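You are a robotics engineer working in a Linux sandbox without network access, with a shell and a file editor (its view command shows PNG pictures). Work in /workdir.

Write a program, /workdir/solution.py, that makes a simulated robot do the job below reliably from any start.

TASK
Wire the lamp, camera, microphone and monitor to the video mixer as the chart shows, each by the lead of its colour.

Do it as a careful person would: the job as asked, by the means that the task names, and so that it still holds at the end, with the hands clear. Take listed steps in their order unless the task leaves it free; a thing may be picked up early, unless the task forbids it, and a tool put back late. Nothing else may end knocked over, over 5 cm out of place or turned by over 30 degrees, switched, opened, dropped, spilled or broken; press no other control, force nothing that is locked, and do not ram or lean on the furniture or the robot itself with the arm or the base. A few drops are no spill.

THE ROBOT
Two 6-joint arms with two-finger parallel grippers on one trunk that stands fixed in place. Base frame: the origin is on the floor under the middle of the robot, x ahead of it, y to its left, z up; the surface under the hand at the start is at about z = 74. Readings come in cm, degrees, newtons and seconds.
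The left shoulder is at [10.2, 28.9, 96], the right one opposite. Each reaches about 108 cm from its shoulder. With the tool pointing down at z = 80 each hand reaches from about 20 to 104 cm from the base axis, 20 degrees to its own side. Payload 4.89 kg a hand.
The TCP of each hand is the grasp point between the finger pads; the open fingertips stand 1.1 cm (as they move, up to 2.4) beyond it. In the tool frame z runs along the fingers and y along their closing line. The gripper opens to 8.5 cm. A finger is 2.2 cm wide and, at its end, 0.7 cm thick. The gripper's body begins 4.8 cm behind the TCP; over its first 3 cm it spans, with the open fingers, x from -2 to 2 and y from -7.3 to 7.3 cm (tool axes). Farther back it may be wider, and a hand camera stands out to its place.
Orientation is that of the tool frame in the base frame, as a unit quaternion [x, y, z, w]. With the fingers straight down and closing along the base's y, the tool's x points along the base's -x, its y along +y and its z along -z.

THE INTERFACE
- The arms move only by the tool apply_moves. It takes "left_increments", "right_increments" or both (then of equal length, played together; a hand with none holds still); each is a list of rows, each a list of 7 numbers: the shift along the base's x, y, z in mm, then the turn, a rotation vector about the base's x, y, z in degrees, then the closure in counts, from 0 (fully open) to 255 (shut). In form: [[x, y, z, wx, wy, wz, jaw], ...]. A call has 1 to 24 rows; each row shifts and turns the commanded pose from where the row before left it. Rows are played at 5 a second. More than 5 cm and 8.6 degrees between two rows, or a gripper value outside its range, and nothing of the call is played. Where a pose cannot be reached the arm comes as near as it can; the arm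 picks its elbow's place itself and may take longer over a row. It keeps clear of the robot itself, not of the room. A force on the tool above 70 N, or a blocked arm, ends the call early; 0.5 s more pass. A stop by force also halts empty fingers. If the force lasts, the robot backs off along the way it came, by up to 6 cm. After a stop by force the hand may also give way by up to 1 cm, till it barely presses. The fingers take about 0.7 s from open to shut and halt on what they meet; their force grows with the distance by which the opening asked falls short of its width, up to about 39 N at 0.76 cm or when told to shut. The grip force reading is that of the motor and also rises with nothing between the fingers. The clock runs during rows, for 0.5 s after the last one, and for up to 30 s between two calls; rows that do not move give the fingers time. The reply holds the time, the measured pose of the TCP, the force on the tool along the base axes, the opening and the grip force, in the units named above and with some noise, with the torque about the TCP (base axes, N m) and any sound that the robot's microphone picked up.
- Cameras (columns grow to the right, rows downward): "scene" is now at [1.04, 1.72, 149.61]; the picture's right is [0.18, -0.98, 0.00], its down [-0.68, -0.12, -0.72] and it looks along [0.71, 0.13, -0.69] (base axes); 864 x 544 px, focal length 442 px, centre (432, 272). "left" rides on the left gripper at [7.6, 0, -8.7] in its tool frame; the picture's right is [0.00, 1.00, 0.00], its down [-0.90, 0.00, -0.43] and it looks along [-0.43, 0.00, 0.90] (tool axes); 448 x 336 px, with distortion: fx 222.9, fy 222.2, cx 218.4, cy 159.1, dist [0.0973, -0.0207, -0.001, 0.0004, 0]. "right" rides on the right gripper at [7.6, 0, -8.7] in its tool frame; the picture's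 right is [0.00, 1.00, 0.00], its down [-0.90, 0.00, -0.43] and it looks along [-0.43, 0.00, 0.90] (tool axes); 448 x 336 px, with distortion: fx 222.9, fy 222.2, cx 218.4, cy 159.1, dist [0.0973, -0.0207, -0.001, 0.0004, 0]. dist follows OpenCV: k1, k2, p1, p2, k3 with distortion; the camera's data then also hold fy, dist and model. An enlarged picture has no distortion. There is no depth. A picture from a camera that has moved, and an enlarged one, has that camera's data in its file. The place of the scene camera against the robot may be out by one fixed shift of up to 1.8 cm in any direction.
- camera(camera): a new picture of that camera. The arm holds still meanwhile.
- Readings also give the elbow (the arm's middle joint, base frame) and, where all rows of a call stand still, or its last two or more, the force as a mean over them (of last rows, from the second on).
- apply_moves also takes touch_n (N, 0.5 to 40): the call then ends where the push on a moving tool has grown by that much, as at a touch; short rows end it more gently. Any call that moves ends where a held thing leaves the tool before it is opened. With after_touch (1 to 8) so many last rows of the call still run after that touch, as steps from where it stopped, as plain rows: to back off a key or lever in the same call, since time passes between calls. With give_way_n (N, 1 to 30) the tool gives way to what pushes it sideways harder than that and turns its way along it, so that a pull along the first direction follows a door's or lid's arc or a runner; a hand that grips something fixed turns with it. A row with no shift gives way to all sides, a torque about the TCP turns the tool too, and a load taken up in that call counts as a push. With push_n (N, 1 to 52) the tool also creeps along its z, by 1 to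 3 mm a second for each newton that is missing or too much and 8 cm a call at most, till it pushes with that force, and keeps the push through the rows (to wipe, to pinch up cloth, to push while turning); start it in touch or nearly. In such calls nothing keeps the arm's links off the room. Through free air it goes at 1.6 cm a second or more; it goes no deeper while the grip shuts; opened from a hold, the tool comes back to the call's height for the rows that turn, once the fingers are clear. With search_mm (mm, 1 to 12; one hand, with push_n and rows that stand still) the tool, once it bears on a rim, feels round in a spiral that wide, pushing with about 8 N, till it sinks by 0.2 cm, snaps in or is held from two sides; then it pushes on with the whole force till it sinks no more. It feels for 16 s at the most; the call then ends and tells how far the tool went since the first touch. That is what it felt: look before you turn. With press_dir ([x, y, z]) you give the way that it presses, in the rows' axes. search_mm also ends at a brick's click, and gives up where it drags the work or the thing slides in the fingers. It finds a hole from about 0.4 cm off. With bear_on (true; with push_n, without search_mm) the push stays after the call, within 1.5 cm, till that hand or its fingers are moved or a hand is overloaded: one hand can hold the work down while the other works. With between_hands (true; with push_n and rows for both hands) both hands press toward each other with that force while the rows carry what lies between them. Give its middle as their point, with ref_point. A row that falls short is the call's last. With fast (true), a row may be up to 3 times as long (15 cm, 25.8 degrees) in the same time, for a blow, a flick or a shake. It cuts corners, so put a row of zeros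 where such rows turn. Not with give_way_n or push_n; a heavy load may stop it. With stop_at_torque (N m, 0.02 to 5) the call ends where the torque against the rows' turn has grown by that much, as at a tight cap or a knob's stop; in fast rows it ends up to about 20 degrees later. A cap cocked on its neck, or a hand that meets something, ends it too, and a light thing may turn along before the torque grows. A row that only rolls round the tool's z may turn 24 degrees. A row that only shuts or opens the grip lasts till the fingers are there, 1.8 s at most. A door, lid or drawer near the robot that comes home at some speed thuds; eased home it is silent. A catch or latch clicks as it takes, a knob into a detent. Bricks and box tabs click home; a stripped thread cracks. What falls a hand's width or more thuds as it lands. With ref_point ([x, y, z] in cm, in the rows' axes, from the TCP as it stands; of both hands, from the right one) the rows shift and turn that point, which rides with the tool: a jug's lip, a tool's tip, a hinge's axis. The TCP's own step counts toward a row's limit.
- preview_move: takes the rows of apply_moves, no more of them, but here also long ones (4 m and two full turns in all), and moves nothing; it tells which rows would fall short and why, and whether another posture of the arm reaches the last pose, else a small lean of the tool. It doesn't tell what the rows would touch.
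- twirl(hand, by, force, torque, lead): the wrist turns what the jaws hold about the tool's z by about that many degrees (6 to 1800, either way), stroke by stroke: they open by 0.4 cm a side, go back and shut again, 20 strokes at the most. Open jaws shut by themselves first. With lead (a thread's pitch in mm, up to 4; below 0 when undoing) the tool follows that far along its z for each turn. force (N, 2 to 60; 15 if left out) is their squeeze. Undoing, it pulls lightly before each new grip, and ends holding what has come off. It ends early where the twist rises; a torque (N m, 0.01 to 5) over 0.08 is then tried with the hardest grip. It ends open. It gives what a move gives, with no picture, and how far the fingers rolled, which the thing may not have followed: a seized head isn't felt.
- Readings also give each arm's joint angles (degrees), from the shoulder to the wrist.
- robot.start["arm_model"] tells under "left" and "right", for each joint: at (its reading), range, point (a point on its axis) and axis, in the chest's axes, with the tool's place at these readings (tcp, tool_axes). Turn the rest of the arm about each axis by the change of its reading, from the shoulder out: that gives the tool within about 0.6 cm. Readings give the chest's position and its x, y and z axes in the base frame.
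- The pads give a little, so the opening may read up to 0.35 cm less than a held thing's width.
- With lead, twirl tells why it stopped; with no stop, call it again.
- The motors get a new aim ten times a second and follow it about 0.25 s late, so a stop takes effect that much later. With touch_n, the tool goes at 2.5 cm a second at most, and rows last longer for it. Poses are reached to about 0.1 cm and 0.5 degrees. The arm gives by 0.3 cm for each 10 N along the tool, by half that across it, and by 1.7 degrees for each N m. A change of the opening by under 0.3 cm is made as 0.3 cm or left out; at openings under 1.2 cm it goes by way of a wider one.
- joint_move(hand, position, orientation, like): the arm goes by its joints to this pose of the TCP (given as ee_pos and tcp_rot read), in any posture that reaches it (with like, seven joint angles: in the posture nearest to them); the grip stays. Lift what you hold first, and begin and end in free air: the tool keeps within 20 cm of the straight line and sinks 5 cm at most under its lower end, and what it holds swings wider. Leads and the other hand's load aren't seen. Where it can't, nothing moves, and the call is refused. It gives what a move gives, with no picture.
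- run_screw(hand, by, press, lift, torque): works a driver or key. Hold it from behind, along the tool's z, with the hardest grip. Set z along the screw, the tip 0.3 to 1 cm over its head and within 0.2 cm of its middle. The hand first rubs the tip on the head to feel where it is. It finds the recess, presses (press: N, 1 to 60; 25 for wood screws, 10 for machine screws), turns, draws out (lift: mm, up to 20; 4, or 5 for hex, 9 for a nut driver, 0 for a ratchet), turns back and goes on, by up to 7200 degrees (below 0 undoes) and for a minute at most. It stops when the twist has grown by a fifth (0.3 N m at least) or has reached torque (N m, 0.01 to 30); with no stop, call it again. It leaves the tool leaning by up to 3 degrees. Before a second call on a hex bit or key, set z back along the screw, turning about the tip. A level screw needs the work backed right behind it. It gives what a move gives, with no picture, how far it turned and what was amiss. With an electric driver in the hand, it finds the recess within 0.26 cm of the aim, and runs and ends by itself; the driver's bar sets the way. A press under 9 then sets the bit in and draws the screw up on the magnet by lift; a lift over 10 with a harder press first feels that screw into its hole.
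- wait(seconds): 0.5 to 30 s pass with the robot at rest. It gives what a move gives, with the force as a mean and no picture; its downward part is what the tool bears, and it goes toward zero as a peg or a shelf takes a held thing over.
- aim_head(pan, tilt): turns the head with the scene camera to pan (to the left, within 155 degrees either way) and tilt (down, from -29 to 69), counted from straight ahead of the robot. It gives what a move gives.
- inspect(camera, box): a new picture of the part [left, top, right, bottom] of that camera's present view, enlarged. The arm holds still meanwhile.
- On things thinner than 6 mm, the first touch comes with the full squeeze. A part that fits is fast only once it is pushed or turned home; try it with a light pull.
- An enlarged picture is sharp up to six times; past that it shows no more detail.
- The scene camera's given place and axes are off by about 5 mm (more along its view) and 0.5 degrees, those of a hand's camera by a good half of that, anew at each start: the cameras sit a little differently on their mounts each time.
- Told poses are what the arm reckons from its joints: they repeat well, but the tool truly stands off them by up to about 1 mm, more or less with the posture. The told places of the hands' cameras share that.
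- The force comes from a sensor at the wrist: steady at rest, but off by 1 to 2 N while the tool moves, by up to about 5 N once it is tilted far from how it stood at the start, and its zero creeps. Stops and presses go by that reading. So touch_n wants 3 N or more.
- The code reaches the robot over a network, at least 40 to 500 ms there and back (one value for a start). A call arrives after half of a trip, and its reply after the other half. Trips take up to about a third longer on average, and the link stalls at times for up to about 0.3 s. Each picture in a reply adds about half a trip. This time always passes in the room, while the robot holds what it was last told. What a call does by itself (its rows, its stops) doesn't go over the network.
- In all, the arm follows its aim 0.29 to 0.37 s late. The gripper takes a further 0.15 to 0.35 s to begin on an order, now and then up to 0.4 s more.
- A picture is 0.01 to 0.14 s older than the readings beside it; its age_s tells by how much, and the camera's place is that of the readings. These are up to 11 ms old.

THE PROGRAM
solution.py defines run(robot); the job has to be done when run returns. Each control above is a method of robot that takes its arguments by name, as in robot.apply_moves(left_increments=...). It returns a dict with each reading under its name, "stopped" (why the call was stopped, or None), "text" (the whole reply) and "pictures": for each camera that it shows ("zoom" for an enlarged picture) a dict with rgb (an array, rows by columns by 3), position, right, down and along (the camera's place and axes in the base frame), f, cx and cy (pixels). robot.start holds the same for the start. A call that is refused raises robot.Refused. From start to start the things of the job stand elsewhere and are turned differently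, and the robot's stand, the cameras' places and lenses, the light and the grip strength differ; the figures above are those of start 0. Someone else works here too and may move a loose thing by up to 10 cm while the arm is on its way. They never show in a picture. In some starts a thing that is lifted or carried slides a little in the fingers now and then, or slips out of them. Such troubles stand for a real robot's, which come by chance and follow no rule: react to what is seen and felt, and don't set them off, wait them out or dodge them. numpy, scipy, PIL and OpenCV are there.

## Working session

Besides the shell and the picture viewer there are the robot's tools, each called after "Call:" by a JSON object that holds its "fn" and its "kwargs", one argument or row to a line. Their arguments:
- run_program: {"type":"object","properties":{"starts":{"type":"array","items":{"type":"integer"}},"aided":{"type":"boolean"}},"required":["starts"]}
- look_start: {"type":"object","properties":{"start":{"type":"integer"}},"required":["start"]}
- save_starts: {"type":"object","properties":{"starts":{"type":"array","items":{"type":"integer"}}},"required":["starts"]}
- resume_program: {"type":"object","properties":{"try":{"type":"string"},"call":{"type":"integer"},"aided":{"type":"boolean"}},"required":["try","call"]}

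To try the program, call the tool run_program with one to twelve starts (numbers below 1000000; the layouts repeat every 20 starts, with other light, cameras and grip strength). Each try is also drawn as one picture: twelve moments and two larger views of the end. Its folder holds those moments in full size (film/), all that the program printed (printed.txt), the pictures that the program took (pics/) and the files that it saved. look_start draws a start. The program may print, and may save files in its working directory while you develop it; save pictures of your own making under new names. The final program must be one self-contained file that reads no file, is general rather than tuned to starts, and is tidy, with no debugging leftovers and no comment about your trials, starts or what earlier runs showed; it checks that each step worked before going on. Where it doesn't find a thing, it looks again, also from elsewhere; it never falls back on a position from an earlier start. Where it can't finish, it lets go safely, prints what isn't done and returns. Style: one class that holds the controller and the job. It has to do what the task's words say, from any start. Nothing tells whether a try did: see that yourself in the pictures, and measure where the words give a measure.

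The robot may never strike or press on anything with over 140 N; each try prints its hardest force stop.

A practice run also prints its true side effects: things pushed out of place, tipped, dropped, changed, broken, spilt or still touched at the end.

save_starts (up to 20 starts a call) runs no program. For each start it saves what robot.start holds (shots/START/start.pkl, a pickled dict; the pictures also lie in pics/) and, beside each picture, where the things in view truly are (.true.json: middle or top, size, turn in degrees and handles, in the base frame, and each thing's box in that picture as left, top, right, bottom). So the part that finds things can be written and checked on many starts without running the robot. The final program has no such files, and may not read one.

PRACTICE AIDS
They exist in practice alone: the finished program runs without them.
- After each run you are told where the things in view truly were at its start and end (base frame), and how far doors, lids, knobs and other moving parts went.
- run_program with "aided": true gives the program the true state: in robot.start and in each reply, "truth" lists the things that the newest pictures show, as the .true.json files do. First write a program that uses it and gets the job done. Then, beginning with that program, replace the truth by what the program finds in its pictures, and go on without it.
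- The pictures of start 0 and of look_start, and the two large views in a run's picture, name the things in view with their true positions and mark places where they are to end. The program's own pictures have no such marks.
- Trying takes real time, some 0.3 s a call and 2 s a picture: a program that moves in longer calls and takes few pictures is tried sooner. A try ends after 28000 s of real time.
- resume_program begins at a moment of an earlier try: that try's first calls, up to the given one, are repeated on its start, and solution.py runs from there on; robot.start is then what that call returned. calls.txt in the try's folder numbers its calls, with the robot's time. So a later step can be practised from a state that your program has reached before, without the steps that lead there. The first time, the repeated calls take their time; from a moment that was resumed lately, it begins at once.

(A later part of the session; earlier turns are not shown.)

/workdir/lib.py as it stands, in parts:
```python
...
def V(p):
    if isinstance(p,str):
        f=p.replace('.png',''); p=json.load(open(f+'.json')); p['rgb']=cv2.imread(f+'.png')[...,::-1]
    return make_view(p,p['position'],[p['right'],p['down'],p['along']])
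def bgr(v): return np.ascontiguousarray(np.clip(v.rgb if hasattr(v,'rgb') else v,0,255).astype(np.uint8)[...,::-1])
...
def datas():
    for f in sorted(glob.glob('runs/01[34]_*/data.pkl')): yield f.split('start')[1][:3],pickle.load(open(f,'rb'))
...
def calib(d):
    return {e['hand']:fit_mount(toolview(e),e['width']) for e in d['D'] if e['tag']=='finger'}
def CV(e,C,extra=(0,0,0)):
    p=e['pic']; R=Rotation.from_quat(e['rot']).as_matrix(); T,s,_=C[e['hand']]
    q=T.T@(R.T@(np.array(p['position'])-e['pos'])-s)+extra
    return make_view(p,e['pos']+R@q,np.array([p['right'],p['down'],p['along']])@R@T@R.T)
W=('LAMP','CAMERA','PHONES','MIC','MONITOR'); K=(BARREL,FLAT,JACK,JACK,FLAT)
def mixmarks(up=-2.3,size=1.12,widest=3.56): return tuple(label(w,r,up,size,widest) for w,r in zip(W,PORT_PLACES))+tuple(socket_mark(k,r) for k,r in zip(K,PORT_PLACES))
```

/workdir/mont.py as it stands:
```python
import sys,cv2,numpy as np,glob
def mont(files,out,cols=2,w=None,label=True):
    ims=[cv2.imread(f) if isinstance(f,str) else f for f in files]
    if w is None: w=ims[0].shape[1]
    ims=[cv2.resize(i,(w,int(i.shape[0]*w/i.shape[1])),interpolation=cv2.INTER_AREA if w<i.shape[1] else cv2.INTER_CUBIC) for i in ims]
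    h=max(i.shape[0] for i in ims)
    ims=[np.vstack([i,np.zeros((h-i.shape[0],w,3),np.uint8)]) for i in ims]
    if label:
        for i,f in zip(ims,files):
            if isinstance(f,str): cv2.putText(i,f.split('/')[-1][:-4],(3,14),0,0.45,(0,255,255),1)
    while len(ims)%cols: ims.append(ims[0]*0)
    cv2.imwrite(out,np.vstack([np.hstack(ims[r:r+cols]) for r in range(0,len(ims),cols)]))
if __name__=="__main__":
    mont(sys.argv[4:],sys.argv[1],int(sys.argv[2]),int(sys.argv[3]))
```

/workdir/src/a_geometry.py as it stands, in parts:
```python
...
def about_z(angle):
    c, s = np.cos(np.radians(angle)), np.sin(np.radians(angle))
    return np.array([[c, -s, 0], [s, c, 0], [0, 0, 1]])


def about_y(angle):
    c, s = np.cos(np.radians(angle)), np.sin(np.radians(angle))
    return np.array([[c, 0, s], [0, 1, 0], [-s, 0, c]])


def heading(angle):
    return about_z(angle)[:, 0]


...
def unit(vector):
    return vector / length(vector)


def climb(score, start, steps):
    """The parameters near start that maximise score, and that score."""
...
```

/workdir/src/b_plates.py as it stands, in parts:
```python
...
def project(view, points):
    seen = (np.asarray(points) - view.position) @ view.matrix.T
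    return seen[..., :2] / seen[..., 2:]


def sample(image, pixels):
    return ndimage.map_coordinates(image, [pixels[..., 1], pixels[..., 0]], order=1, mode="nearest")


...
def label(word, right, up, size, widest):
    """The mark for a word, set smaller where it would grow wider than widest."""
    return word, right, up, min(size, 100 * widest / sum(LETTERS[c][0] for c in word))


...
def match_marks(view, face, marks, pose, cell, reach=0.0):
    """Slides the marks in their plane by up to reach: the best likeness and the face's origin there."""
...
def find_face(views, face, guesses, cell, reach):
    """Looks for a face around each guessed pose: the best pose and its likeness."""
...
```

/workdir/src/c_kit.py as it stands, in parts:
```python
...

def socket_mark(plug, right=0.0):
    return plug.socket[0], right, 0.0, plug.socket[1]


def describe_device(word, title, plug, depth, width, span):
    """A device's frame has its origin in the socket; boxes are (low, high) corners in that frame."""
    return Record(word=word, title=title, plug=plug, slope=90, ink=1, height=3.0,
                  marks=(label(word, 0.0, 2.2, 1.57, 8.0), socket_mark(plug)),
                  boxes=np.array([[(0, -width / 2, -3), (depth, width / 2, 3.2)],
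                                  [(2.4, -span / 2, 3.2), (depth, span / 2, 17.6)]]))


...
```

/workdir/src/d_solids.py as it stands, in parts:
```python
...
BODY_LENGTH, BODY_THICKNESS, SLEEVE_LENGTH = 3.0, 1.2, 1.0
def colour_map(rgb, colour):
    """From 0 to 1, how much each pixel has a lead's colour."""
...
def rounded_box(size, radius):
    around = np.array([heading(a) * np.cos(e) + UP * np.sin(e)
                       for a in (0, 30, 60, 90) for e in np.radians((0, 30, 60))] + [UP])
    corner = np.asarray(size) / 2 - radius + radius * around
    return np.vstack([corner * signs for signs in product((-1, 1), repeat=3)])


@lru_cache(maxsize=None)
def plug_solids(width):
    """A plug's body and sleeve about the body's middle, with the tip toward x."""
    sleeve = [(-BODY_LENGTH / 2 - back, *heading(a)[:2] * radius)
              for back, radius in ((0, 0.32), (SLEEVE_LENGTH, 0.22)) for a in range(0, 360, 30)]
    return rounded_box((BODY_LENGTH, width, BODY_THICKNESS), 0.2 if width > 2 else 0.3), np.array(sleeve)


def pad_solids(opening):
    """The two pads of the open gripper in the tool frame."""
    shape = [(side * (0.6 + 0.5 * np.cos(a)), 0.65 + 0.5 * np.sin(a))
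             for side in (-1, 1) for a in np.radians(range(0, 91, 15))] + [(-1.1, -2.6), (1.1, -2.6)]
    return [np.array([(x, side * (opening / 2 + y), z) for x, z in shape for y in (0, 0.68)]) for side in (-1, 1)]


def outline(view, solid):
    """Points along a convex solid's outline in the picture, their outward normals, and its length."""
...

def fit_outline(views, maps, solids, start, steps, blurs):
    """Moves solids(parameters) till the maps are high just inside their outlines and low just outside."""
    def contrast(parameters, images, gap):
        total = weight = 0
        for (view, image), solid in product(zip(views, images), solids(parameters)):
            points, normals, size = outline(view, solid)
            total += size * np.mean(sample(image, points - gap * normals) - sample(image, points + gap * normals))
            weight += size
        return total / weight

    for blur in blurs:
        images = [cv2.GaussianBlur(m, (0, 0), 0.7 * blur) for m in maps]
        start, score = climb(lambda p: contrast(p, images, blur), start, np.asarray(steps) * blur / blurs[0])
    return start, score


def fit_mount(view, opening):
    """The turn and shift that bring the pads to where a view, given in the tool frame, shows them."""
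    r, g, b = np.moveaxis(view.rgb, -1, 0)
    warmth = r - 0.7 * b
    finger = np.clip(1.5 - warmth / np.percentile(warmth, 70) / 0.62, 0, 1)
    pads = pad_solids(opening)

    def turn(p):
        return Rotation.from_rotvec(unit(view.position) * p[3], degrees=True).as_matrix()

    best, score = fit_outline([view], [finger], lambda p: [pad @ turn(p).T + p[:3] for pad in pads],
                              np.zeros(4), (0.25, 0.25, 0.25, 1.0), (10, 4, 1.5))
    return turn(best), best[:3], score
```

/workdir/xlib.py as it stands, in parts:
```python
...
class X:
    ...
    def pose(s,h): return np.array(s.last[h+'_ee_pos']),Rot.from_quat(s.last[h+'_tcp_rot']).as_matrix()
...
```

View /workdir/my/a.png

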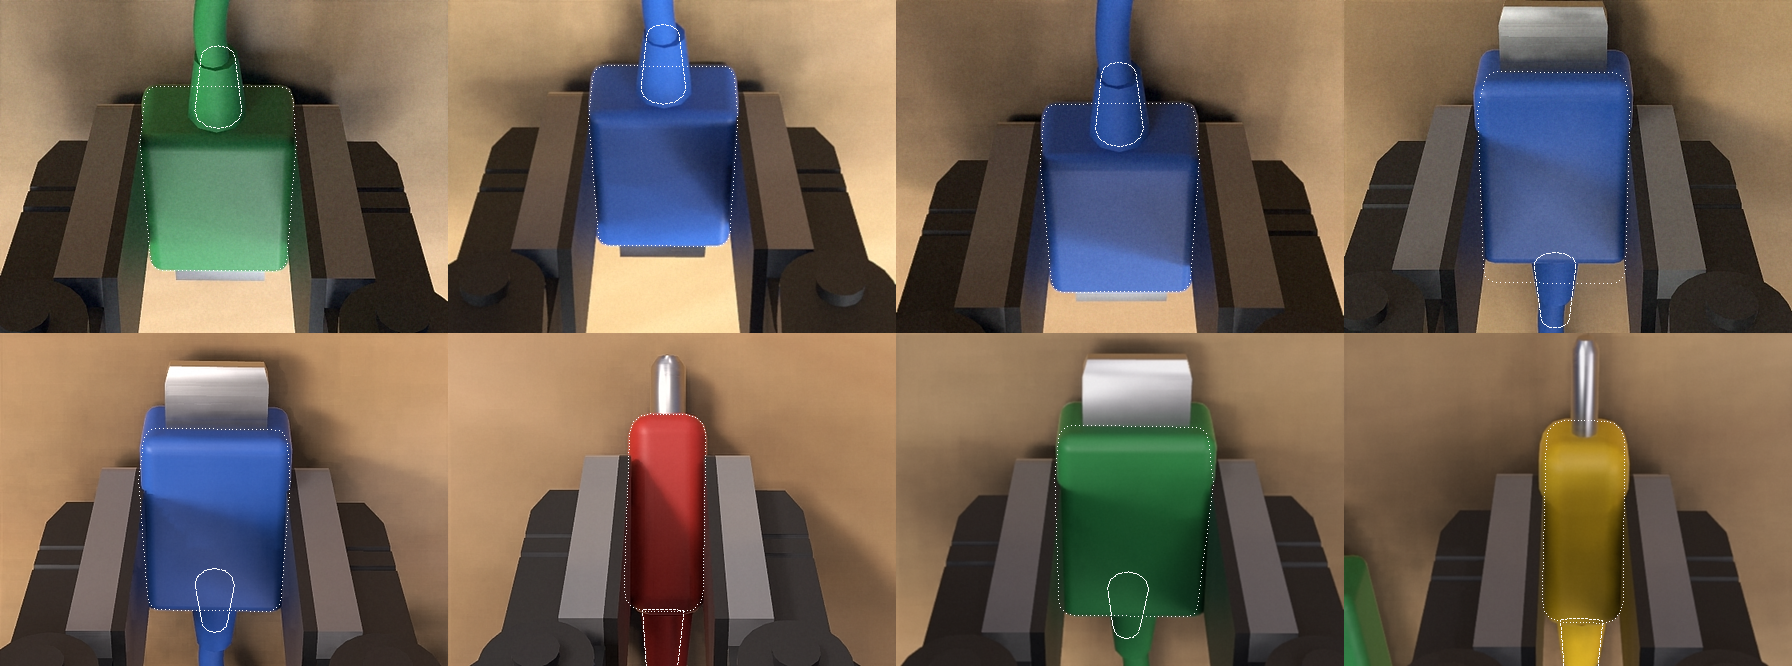

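```bash
cd /workdir && python3 - <<'EOF'
s=open('src/d_solids.py').read()
a=s.index('@lru_cache(maxsize=None)\ndef plug_solids'); b=s.index('def pad_solids')
s=s[:a]+'''def plug_solids(width, tip_size):
    """A plug's body, sleeve and metal tip about the body's middle, with the tip toward x."""
    sleeve = [(-BODY_LENGTH / 2 - back, *heading(a)[:2] * radius)
              for back, radius in ((0, 0.4), (SLEEVE_LENGTH, 0.26)) for a in range(0, 360, 30)]
    return (rounded_box((BODY_LENGTH, width, BODY_THICKNESS), 0.2 if width > 2 else 0.3), np.array(sleeve),
            rounded_box(tip_size, 0.05) + ((BODY_LENGTH + tip_size[0]) / 2, 0, 0))


'''+s[b:]
a=s.index('def fit_outline'); b=s.index('def fit_mount')
s=s[:a]+'''def edge_contrast(view, image, gap, solids, cover=None):
    """How much higher the image is just inside the solids' outlines than outside; cover should be low inside."""
    lines = [outline(view, solid) for solid in solids]
    whole, total = sum(size for _, _, size in lines), 0.0
    if cover is not None:
        rim, out, size = outline(view, cover)
        total += size * np.mean(sample(image, rim + gap * out) - sample(image, rim - gap * out))
    for points, normals, size in lines:
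        steps = sample(image, points - gap * normals) - sample(image, points + gap * normals)
        if cover is not None:
            beyond = np.max(points @ out[::4].T - np.sum(rim * out, axis=1)[::4], axis=1)
            steps = steps * np.clip(beyond / 3, 0, 1)
        total += size * np.mean(steps)
    return total / whole


def fit_outline(views, maps, solids, start, steps, blurs):
    """Moves solids(parameters), from coarse to fine, onto the edges in each view's map."""
    for blur in blurs:
        images = [cv2.GaussianBlur(m, (0, 0), 0.7 * blur) for m in maps]
        start, score = climb(lambda p: np.mean([edge_contrast(v, i, blur, *solids(p)) for v, i in zip(views, images)]),
                             start, np.asarray(steps) * blur / blurs[0])
    return start, score


def plug_axes(pose):
    """A plug's pose is its body's middle, the bearing of its tip and how far the tip dips."""
    return about_z(pose[3]) @ about_y(pose[4])


def fit_plug(views, colour, kind, pose, steps, blurs):
    def solids(p):
        body, sleeve, tip = (solid @ plug_axes(p).T + p[:3] for solid in kind.solids)
        return (body, sleeve), tip

    return fit_outline(views, [colour_map(v.rgb, colour) for v in views], solids, pose, steps, blurs)


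'''+s[b:]
s=s.replace("lambda p: [pad @ turn(p).T + p[:3] for pad in pads],","lambda p: ([pad @ turn(p).T + p[:3] for pad in pads],),")
open('src/c_solids.py','w').write(s)
import os; os.remove('src/d_solids.py'); os.rename('src/c_kit.py','src/d_kit.py')
s=open('src/d_kit.py').read()
a=s.index('FLAT ='); b=s.index('def socket_mark')
s=s[:a]+'''def describe_plug(width, tip_size, socket):
    return Record(width=width, tip=tip_size[0], solids=plug_solids(width, tip_size), socket=socket)


FLAT = describe_plug(2.1, (0.9, 1.4, 0.45), ("slot", (1.61, 0.65)))
BARREL = describe_plug(1.2, (1.0, 0.55, 0.55), ("ring", 0.74))
JACK = describe_plug(1.2, (1.4, 0.35, 0.35), ("ring", 0.54))


'''+s[b:]
s=s.replace("2.2, 1.57, 8.0","2.12, 1.52, 8.0")
open('src/d_kit.py','w').write(s)
s=open('lib.py').read().replace("up=-2.3,size=1.12,widest=3.56","up=-2.32,size=1.1,widest=3.52"); open('lib.py','w').write(s)
EOF
cat > t3.py <<'EOF'
from lib import *
KD=dict(red=BARREL,blue=FLAT,green=FLAT,yellow=JACK); ims=[]
R={c:[] for c in KD}
for n,d in datas():
    C=calib(d); E=[e for e in d['D'] if e['tag'] in('plug','grip','held')]
    for a,b,c in zip(E[::3],E[1::3],E[2::3]):
        col=a['t']['name'].split()[0]; k=KD[col]; tip=a['t']['yaw']-90; p0=np.array([*(np.array(a['t']['centre'])-heading(tip)*(k.tip-1)/2),tip,0])
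        if abs(b['width']-k.width)>.3: continue
        v=CV(a,C); p,s=fit_plug([v],col,k,p0+[.2,.2,0,5,0],(.3,.3,0,8,0),(10,4,1.5))
        w=CV(b,C); side=heading(p[3]+90)
        q,s2=fit_plug([w],col,k,p,(.1,.1,0,3,0),(5,2))
        def shape(w,q):
            ray=unit(q[:3]-w.position); st=np.array([[*ray*.4,0,0],[*np.cross(ray,side)*.15,0,0],[*side*.1,0,0],[0,0,0,2,0]])
            r=fit_plug([w],col,k,q,st,(8,3,1.5))[0]-q; return np.array([r[:3]@ray,r[:3]@np.cross(ray,side)])*10
        u=CV(c,C); s0=shape(w,q); s1=shape(u,q+[*(u.position-w.position),0,0])
        R[col].append([(p-p0)[:3]@heading(tip)*10,s,(q-p)[:3]@heading(tip)*10,s2,*s0,*(s1-s0),a['lean']])
        im=bgr(v)
        for so in k.solids:
            for u in outline(v,so@plug_axes(p).T+p[:3])[0][::2]: cv2.circle(im,tuple(np.round(u).astype(int)),0,(0,0,0),-1)
        ims.append((a['lean'],im[50:290,144:304]))
for c in R: print(c); print(np.array(R[c]))
ims.sort(key=lambda i:i[0]); mont([i for _,i in ims[:3]+ims[-5:-2]],'my/a.png',6,300)
EOF
python3 t3.py
```

```text
red
[[ -0.6    0.56   0.03   0.33   4.38   0.46   0.25  -0.92   0.  ]
 [  0.37   0.56  -0.31   0.38   3.61   0.37   0.4    0.48   0.  ]
 [ -0.17   0.56  -0.06   0.36   3.69   0.41   0.36  -0.02   0.  ]
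 [ -0.69   0.54   0.32   0.38   3.89   0.4    0.27   0.1    0.  ]
 [ -0.44   0.56   0.29   0.39   4.     0.46   0.52   0.2    0.  ]
 [  0.34   0.58  -0.17   0.26   9.2    1.49   1.42   0.88 -34.  ]
 [  1.     0.55  -0.47   0.36   3.76   0.4    0.54   0.7    0.  ]
 [ -0.     0.6    0.38   0.39   3.86  -0.25   3.31   1.89 -34.  ]]
blue
[[ -0.33   0.57   0.21   0.42   1.54  -0.05   0.42   0.76   0.  ]
 [  0.08   0.59  -0.27   0.44   1.22   0.03   0.59   0.88   0.  ]
 [ -0.82   0.6    0.36   0.47   0.43   0.01   0.07   0.01   0.  ]
 [ -0.19   0.6    0.82   0.45   0.58   0.01   0.05  -0.71   0.  ]
 [  0.83   0.42  -0.27   0.32   1.58  -0.1    0.3    0.12  15.  ]
 [  0.1    0.44  -0.02   0.26   1.8   -0.07   0.49   0.75  15.  ]
 [  0.09   0.64  -0.04   0.44   0.88  -0.01   0.44   0.34 -34.  ]
 [  0.23   0.6    0.12   0.47   1.28  -0.02   0.21   0.03   0.  ]]
green
[[  0.98   0.63   0.33   0.45   1.56  -0.15   0.61   0.95 -34.  ]
 [  1.23   0.55   0.     0.45   1.51   0.06   0.45   0.13   0.  ]
 [  0.22   0.57  -0.23   0.46   1.11   0.04   0.4    0.02   0.  ]
 [  0.76   0.48   0.57   0.28   1.29  -0.03   0.34  -0.54  15.  ]
 [  0.18   0.59   0.45   0.45   1.83   0.06   0.32  -0.19   0.  ]
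 [ -0.38   0.65   0.2    0.43   0.43  -0.09   0.84   1.12 -34.  ]
 [ -0.8    0.61  -0.66   0.5    0.33   0.01   0.14  -0.35   0.  ]
 [ -0.16   0.58   0.37   0.44   1.25   0.05   0.44  -0.23   0.  ]]
yellow
[[  0.29   0.51  -0.08   0.36   4.97   0.52   0.33   0.58   0.  ]
 [  0.51   0.52  -0.23   0.29   9.12   0.6   -0.67   1.7  -34.  ]
 [ -0.46   0.53  -0.07   0.35   4.3    0.5    0.16   0.08   0.  ]
 [ -0.01   0.54   0.26   0.37   5.29   0.57   0.62   0.93   0.  ]
 [ -1.36   0.54   0.2    0.34   4.56   0.43  -0.06  -1.06   0.  ]
 [ -0.41   0.53  -0.67   0.4    4.02   0.52   0.34   1.05   0.  ]
 [  0.01   0.5   -0.01   0.31   6.01   0.75   0.36  -0.53   0.  ]]
```

View /workdir/my/a.png

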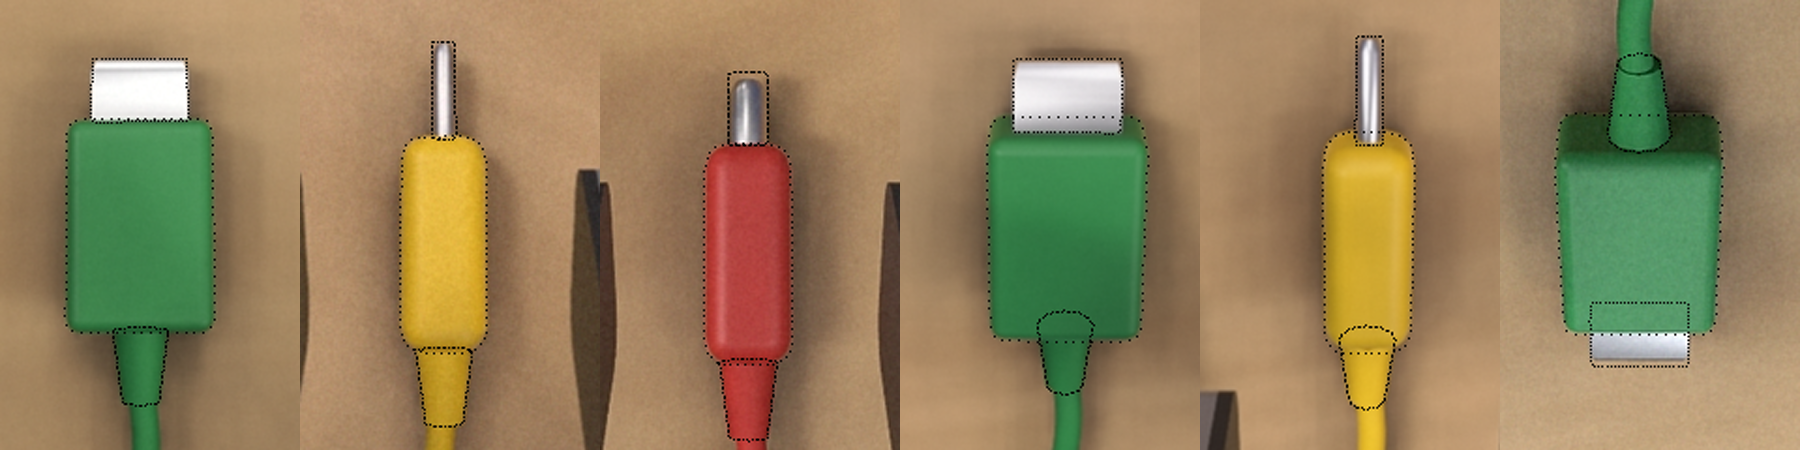

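```bash
cd /workdir && cat > t4.py <<'EOF'
from lib import *
ims=[]
for f in('020','024'):
    v=V(f'runs/010_start7/pics/{f}_zoom'); im=cv2.resize(bgr(255*(v.rgb/255)**.6),None,fx=2,fy=2)
    for t,col in((0,(0,255,0)),(6,(0,0,255))):
        for z in(.2,4.8):
            for y in np.arange(-10.5,10.6,.5):
                p=np.array([83.1,.5,74])+about_z(-1)@(np.array([5.5,0,0])+about_y(t)@[-12,y,z]); cv2.circle(im,tuple((project(v,p)*2).astype(int)),1,col,-1)
    ims.append(im[200:620])
mont(ims,'my/a.png',2)
EOF
python3 t4.py
```

```text
(no output)
```

View /workdir/my/a.png

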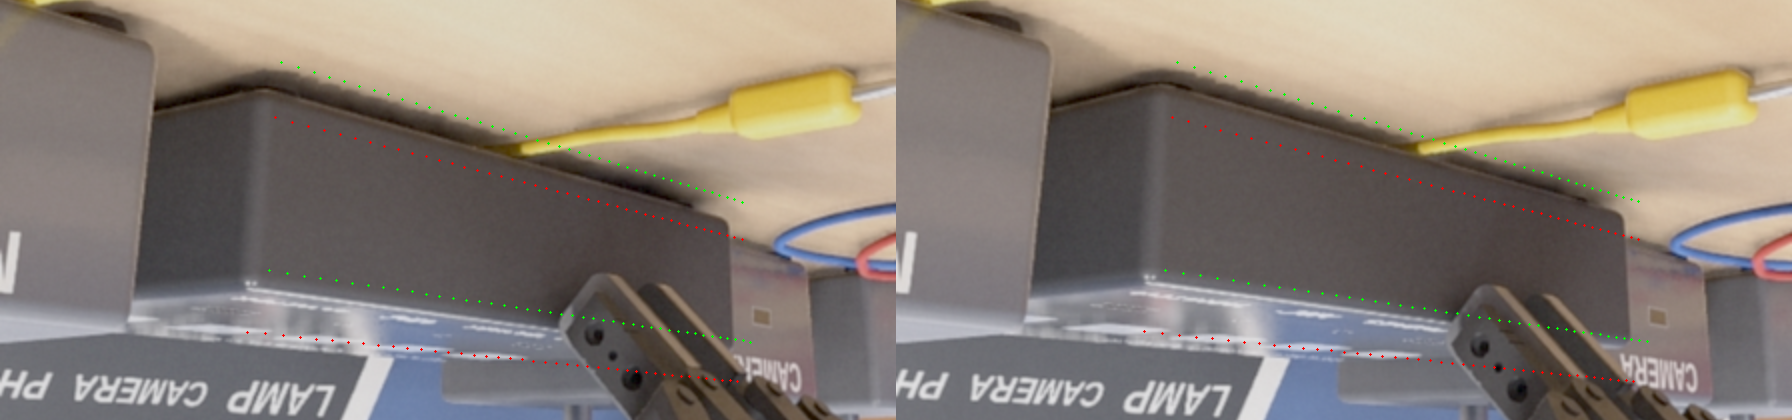

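```bash
cd /workdir && python3 - <<'EOF'
s=open('src/d_kit.py').read()
a=s.index('def describe_device')
s=s[:a]+'''def port_label(word, right):
    return label(word, right, -2.32, 1.1, 3.52)


def describe_device(word, title, plug, depth, width, lever, *tops):
    return Record(word=word, title=title, plug=plug, slope=90, ink=1, height=3.0, cell=0.13, lever=np.array(lever),
                  marks=(label(word, -0.02, 2.12, 1.52, 8.0), socket_mark(plug)),
                  boxes=np.array([((0, -width / 2, -3), (depth, width / 2, 3.2)), *tops]))


# A thing's frame has x pointing into it and its origin in the socket (the mixer's middle one), at height
# over the table. Boxes are (low, high) corners, the base first; a push at lever tips the thing back.
DEVICES = (
    describe_device("LAMP", "LAMP", BARREL, 11, 8, (4.5, 0, 16.0), ((4.0, -5, 3.2), (7.0, 5, 17.5))),
    describe_device("CAMERA", "CAMERA", FLAT, 12, 10, (2.5, -1.1, 9.8),
                    ((2.5, -4, 3.2), (7, 1.8, 11.2)), ((6, -5.6, 3.2), (11.4, 5.6, 13))),
    describe_device("MIC", "MICROPHONE", JACK, 11, 8, (3.45, 0, 14.5), ((3.45, -2.1, 3.2), (7.55, 2.1, 17))),
    describe_device("MONITOR", "MONITOR", FLAT, 11, 10, (4.65, 0, 13.8), ((4.65, -7.5, 3.2), (6.4, 7.5, 15))),
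)
PORT_PLACES = (-8.0, -4.0, 0.0, 4.0, 8.0)
MIXER = Record(word="MIXER", slope=0, ink=1, height=4.8, cell=0.25, lever=np.array((-3.7, 0, -0.7)),
               marks=tuple(("block", right, 4.97, (2.43, 2.25)) for right in PORT_PLACES),
               boxes=np.array([((-3.7, -10.5, -4.8), (9.3, 10.5, 0))]))
CHART_PLACES = (-14.25, -4.75, 4.75, 14.25)
CHART = Record(word="CHART", slope=78, ink=-1, height=22.0, cell=0.25,
               marks=tuple(("block", right, 0.0, (8.2, 4.6)) for right in CHART_PLACES),
               boxes=np.array([((-4.8, -21, -22), (8, 21, -11)), ((-2.4, -21, -11), (8, 21, 8))]))


'''
open('src/d_kit.py','w').write(s)
EOF
cat > t4.py <<'EOF'
from lib import *
ims=[]
for n,d in datas():
    if n not in('200','210','201','206'): continue
    vs=[V(e['pic']) for e in d['D'] if e['tag'] in('tile','chart')]; v=vs[2]; im=bgr(v)
    p,l=find_face([v],CHART,[np.array([x,y,96,a]) for x in(95,103,111) for y in(-8,8) for a in range(-15,16,5)],.25,9)
    def mk(k): return tuple(("block",r*k[0],0.,(k[1],k[2])) for r in(-1.5,-.5,.5,1.5))
    def sc(q): return match_marks(v,CHART,mk(q[4:]),q[:4],.25)[0]
    q,l2=climb(sc,[*p,9.5,8.2,4.6],[.3,.3,0,2,.2,.3,.3]); print(n,p,round(l,2),q,round(l2,2))
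    P={'CHART':q[:4]}
    for f in(*DEVICES,MIXER):
        P[f.word]=find_face(vs,f,[np.array([a,y,74+f.height,b]) for a in range(70,92,7) for y in range(-30,50,16) for b in range(-20,21,5 if f is MIXER else 10)],f.cell,9)[0]
    for f in(*DEVICES,MIXER,CHART):
        p=P[f.word]
        for b in f.boxes:
            c=np.array(list(product(*b.T)))@about_z(p[3]).T+p[:3]; u=project(v,c).astype(int)
            for i,j in product(range(8),repeat=2):
                if i<j and i^j in(1,2,4): cv2.line(im,tuple(u[i]),tuple(u[j]),(0,255,0),1)
        if f is not CHART: cv2.circle(im,tuple(project(v,about_z(p[3])@f.lever+p[:3]).astype(int)),3,(0,0,255),-1)
    ims.append(im)
mont([ims[0],ims[3]],'my/a.png',2)
EOF
python3 t4.py
```

```text
200 [116.3    9.2   96.     0.75] 0.73 [116.45   9.12  96.     0.44   9.72   8.45   4.61] 0.84
210 [102.13  -1.87  96.    -9.78] 0.73 [102.1   -1.91  96.   -10.57   9.73   8.49   4.7 ] 0.85
201 [105.56  -3.83  96.    -1.77] 0.69 [105.5   -4.01  96.    -2.26   9.79   8.6    4.7 ] 0.84
206 [102.27   1.44  96.     5.3 ] 0.67 [102.23   1.44  96.     5.41   9.85   8.61   4.7 ] 0.85
```

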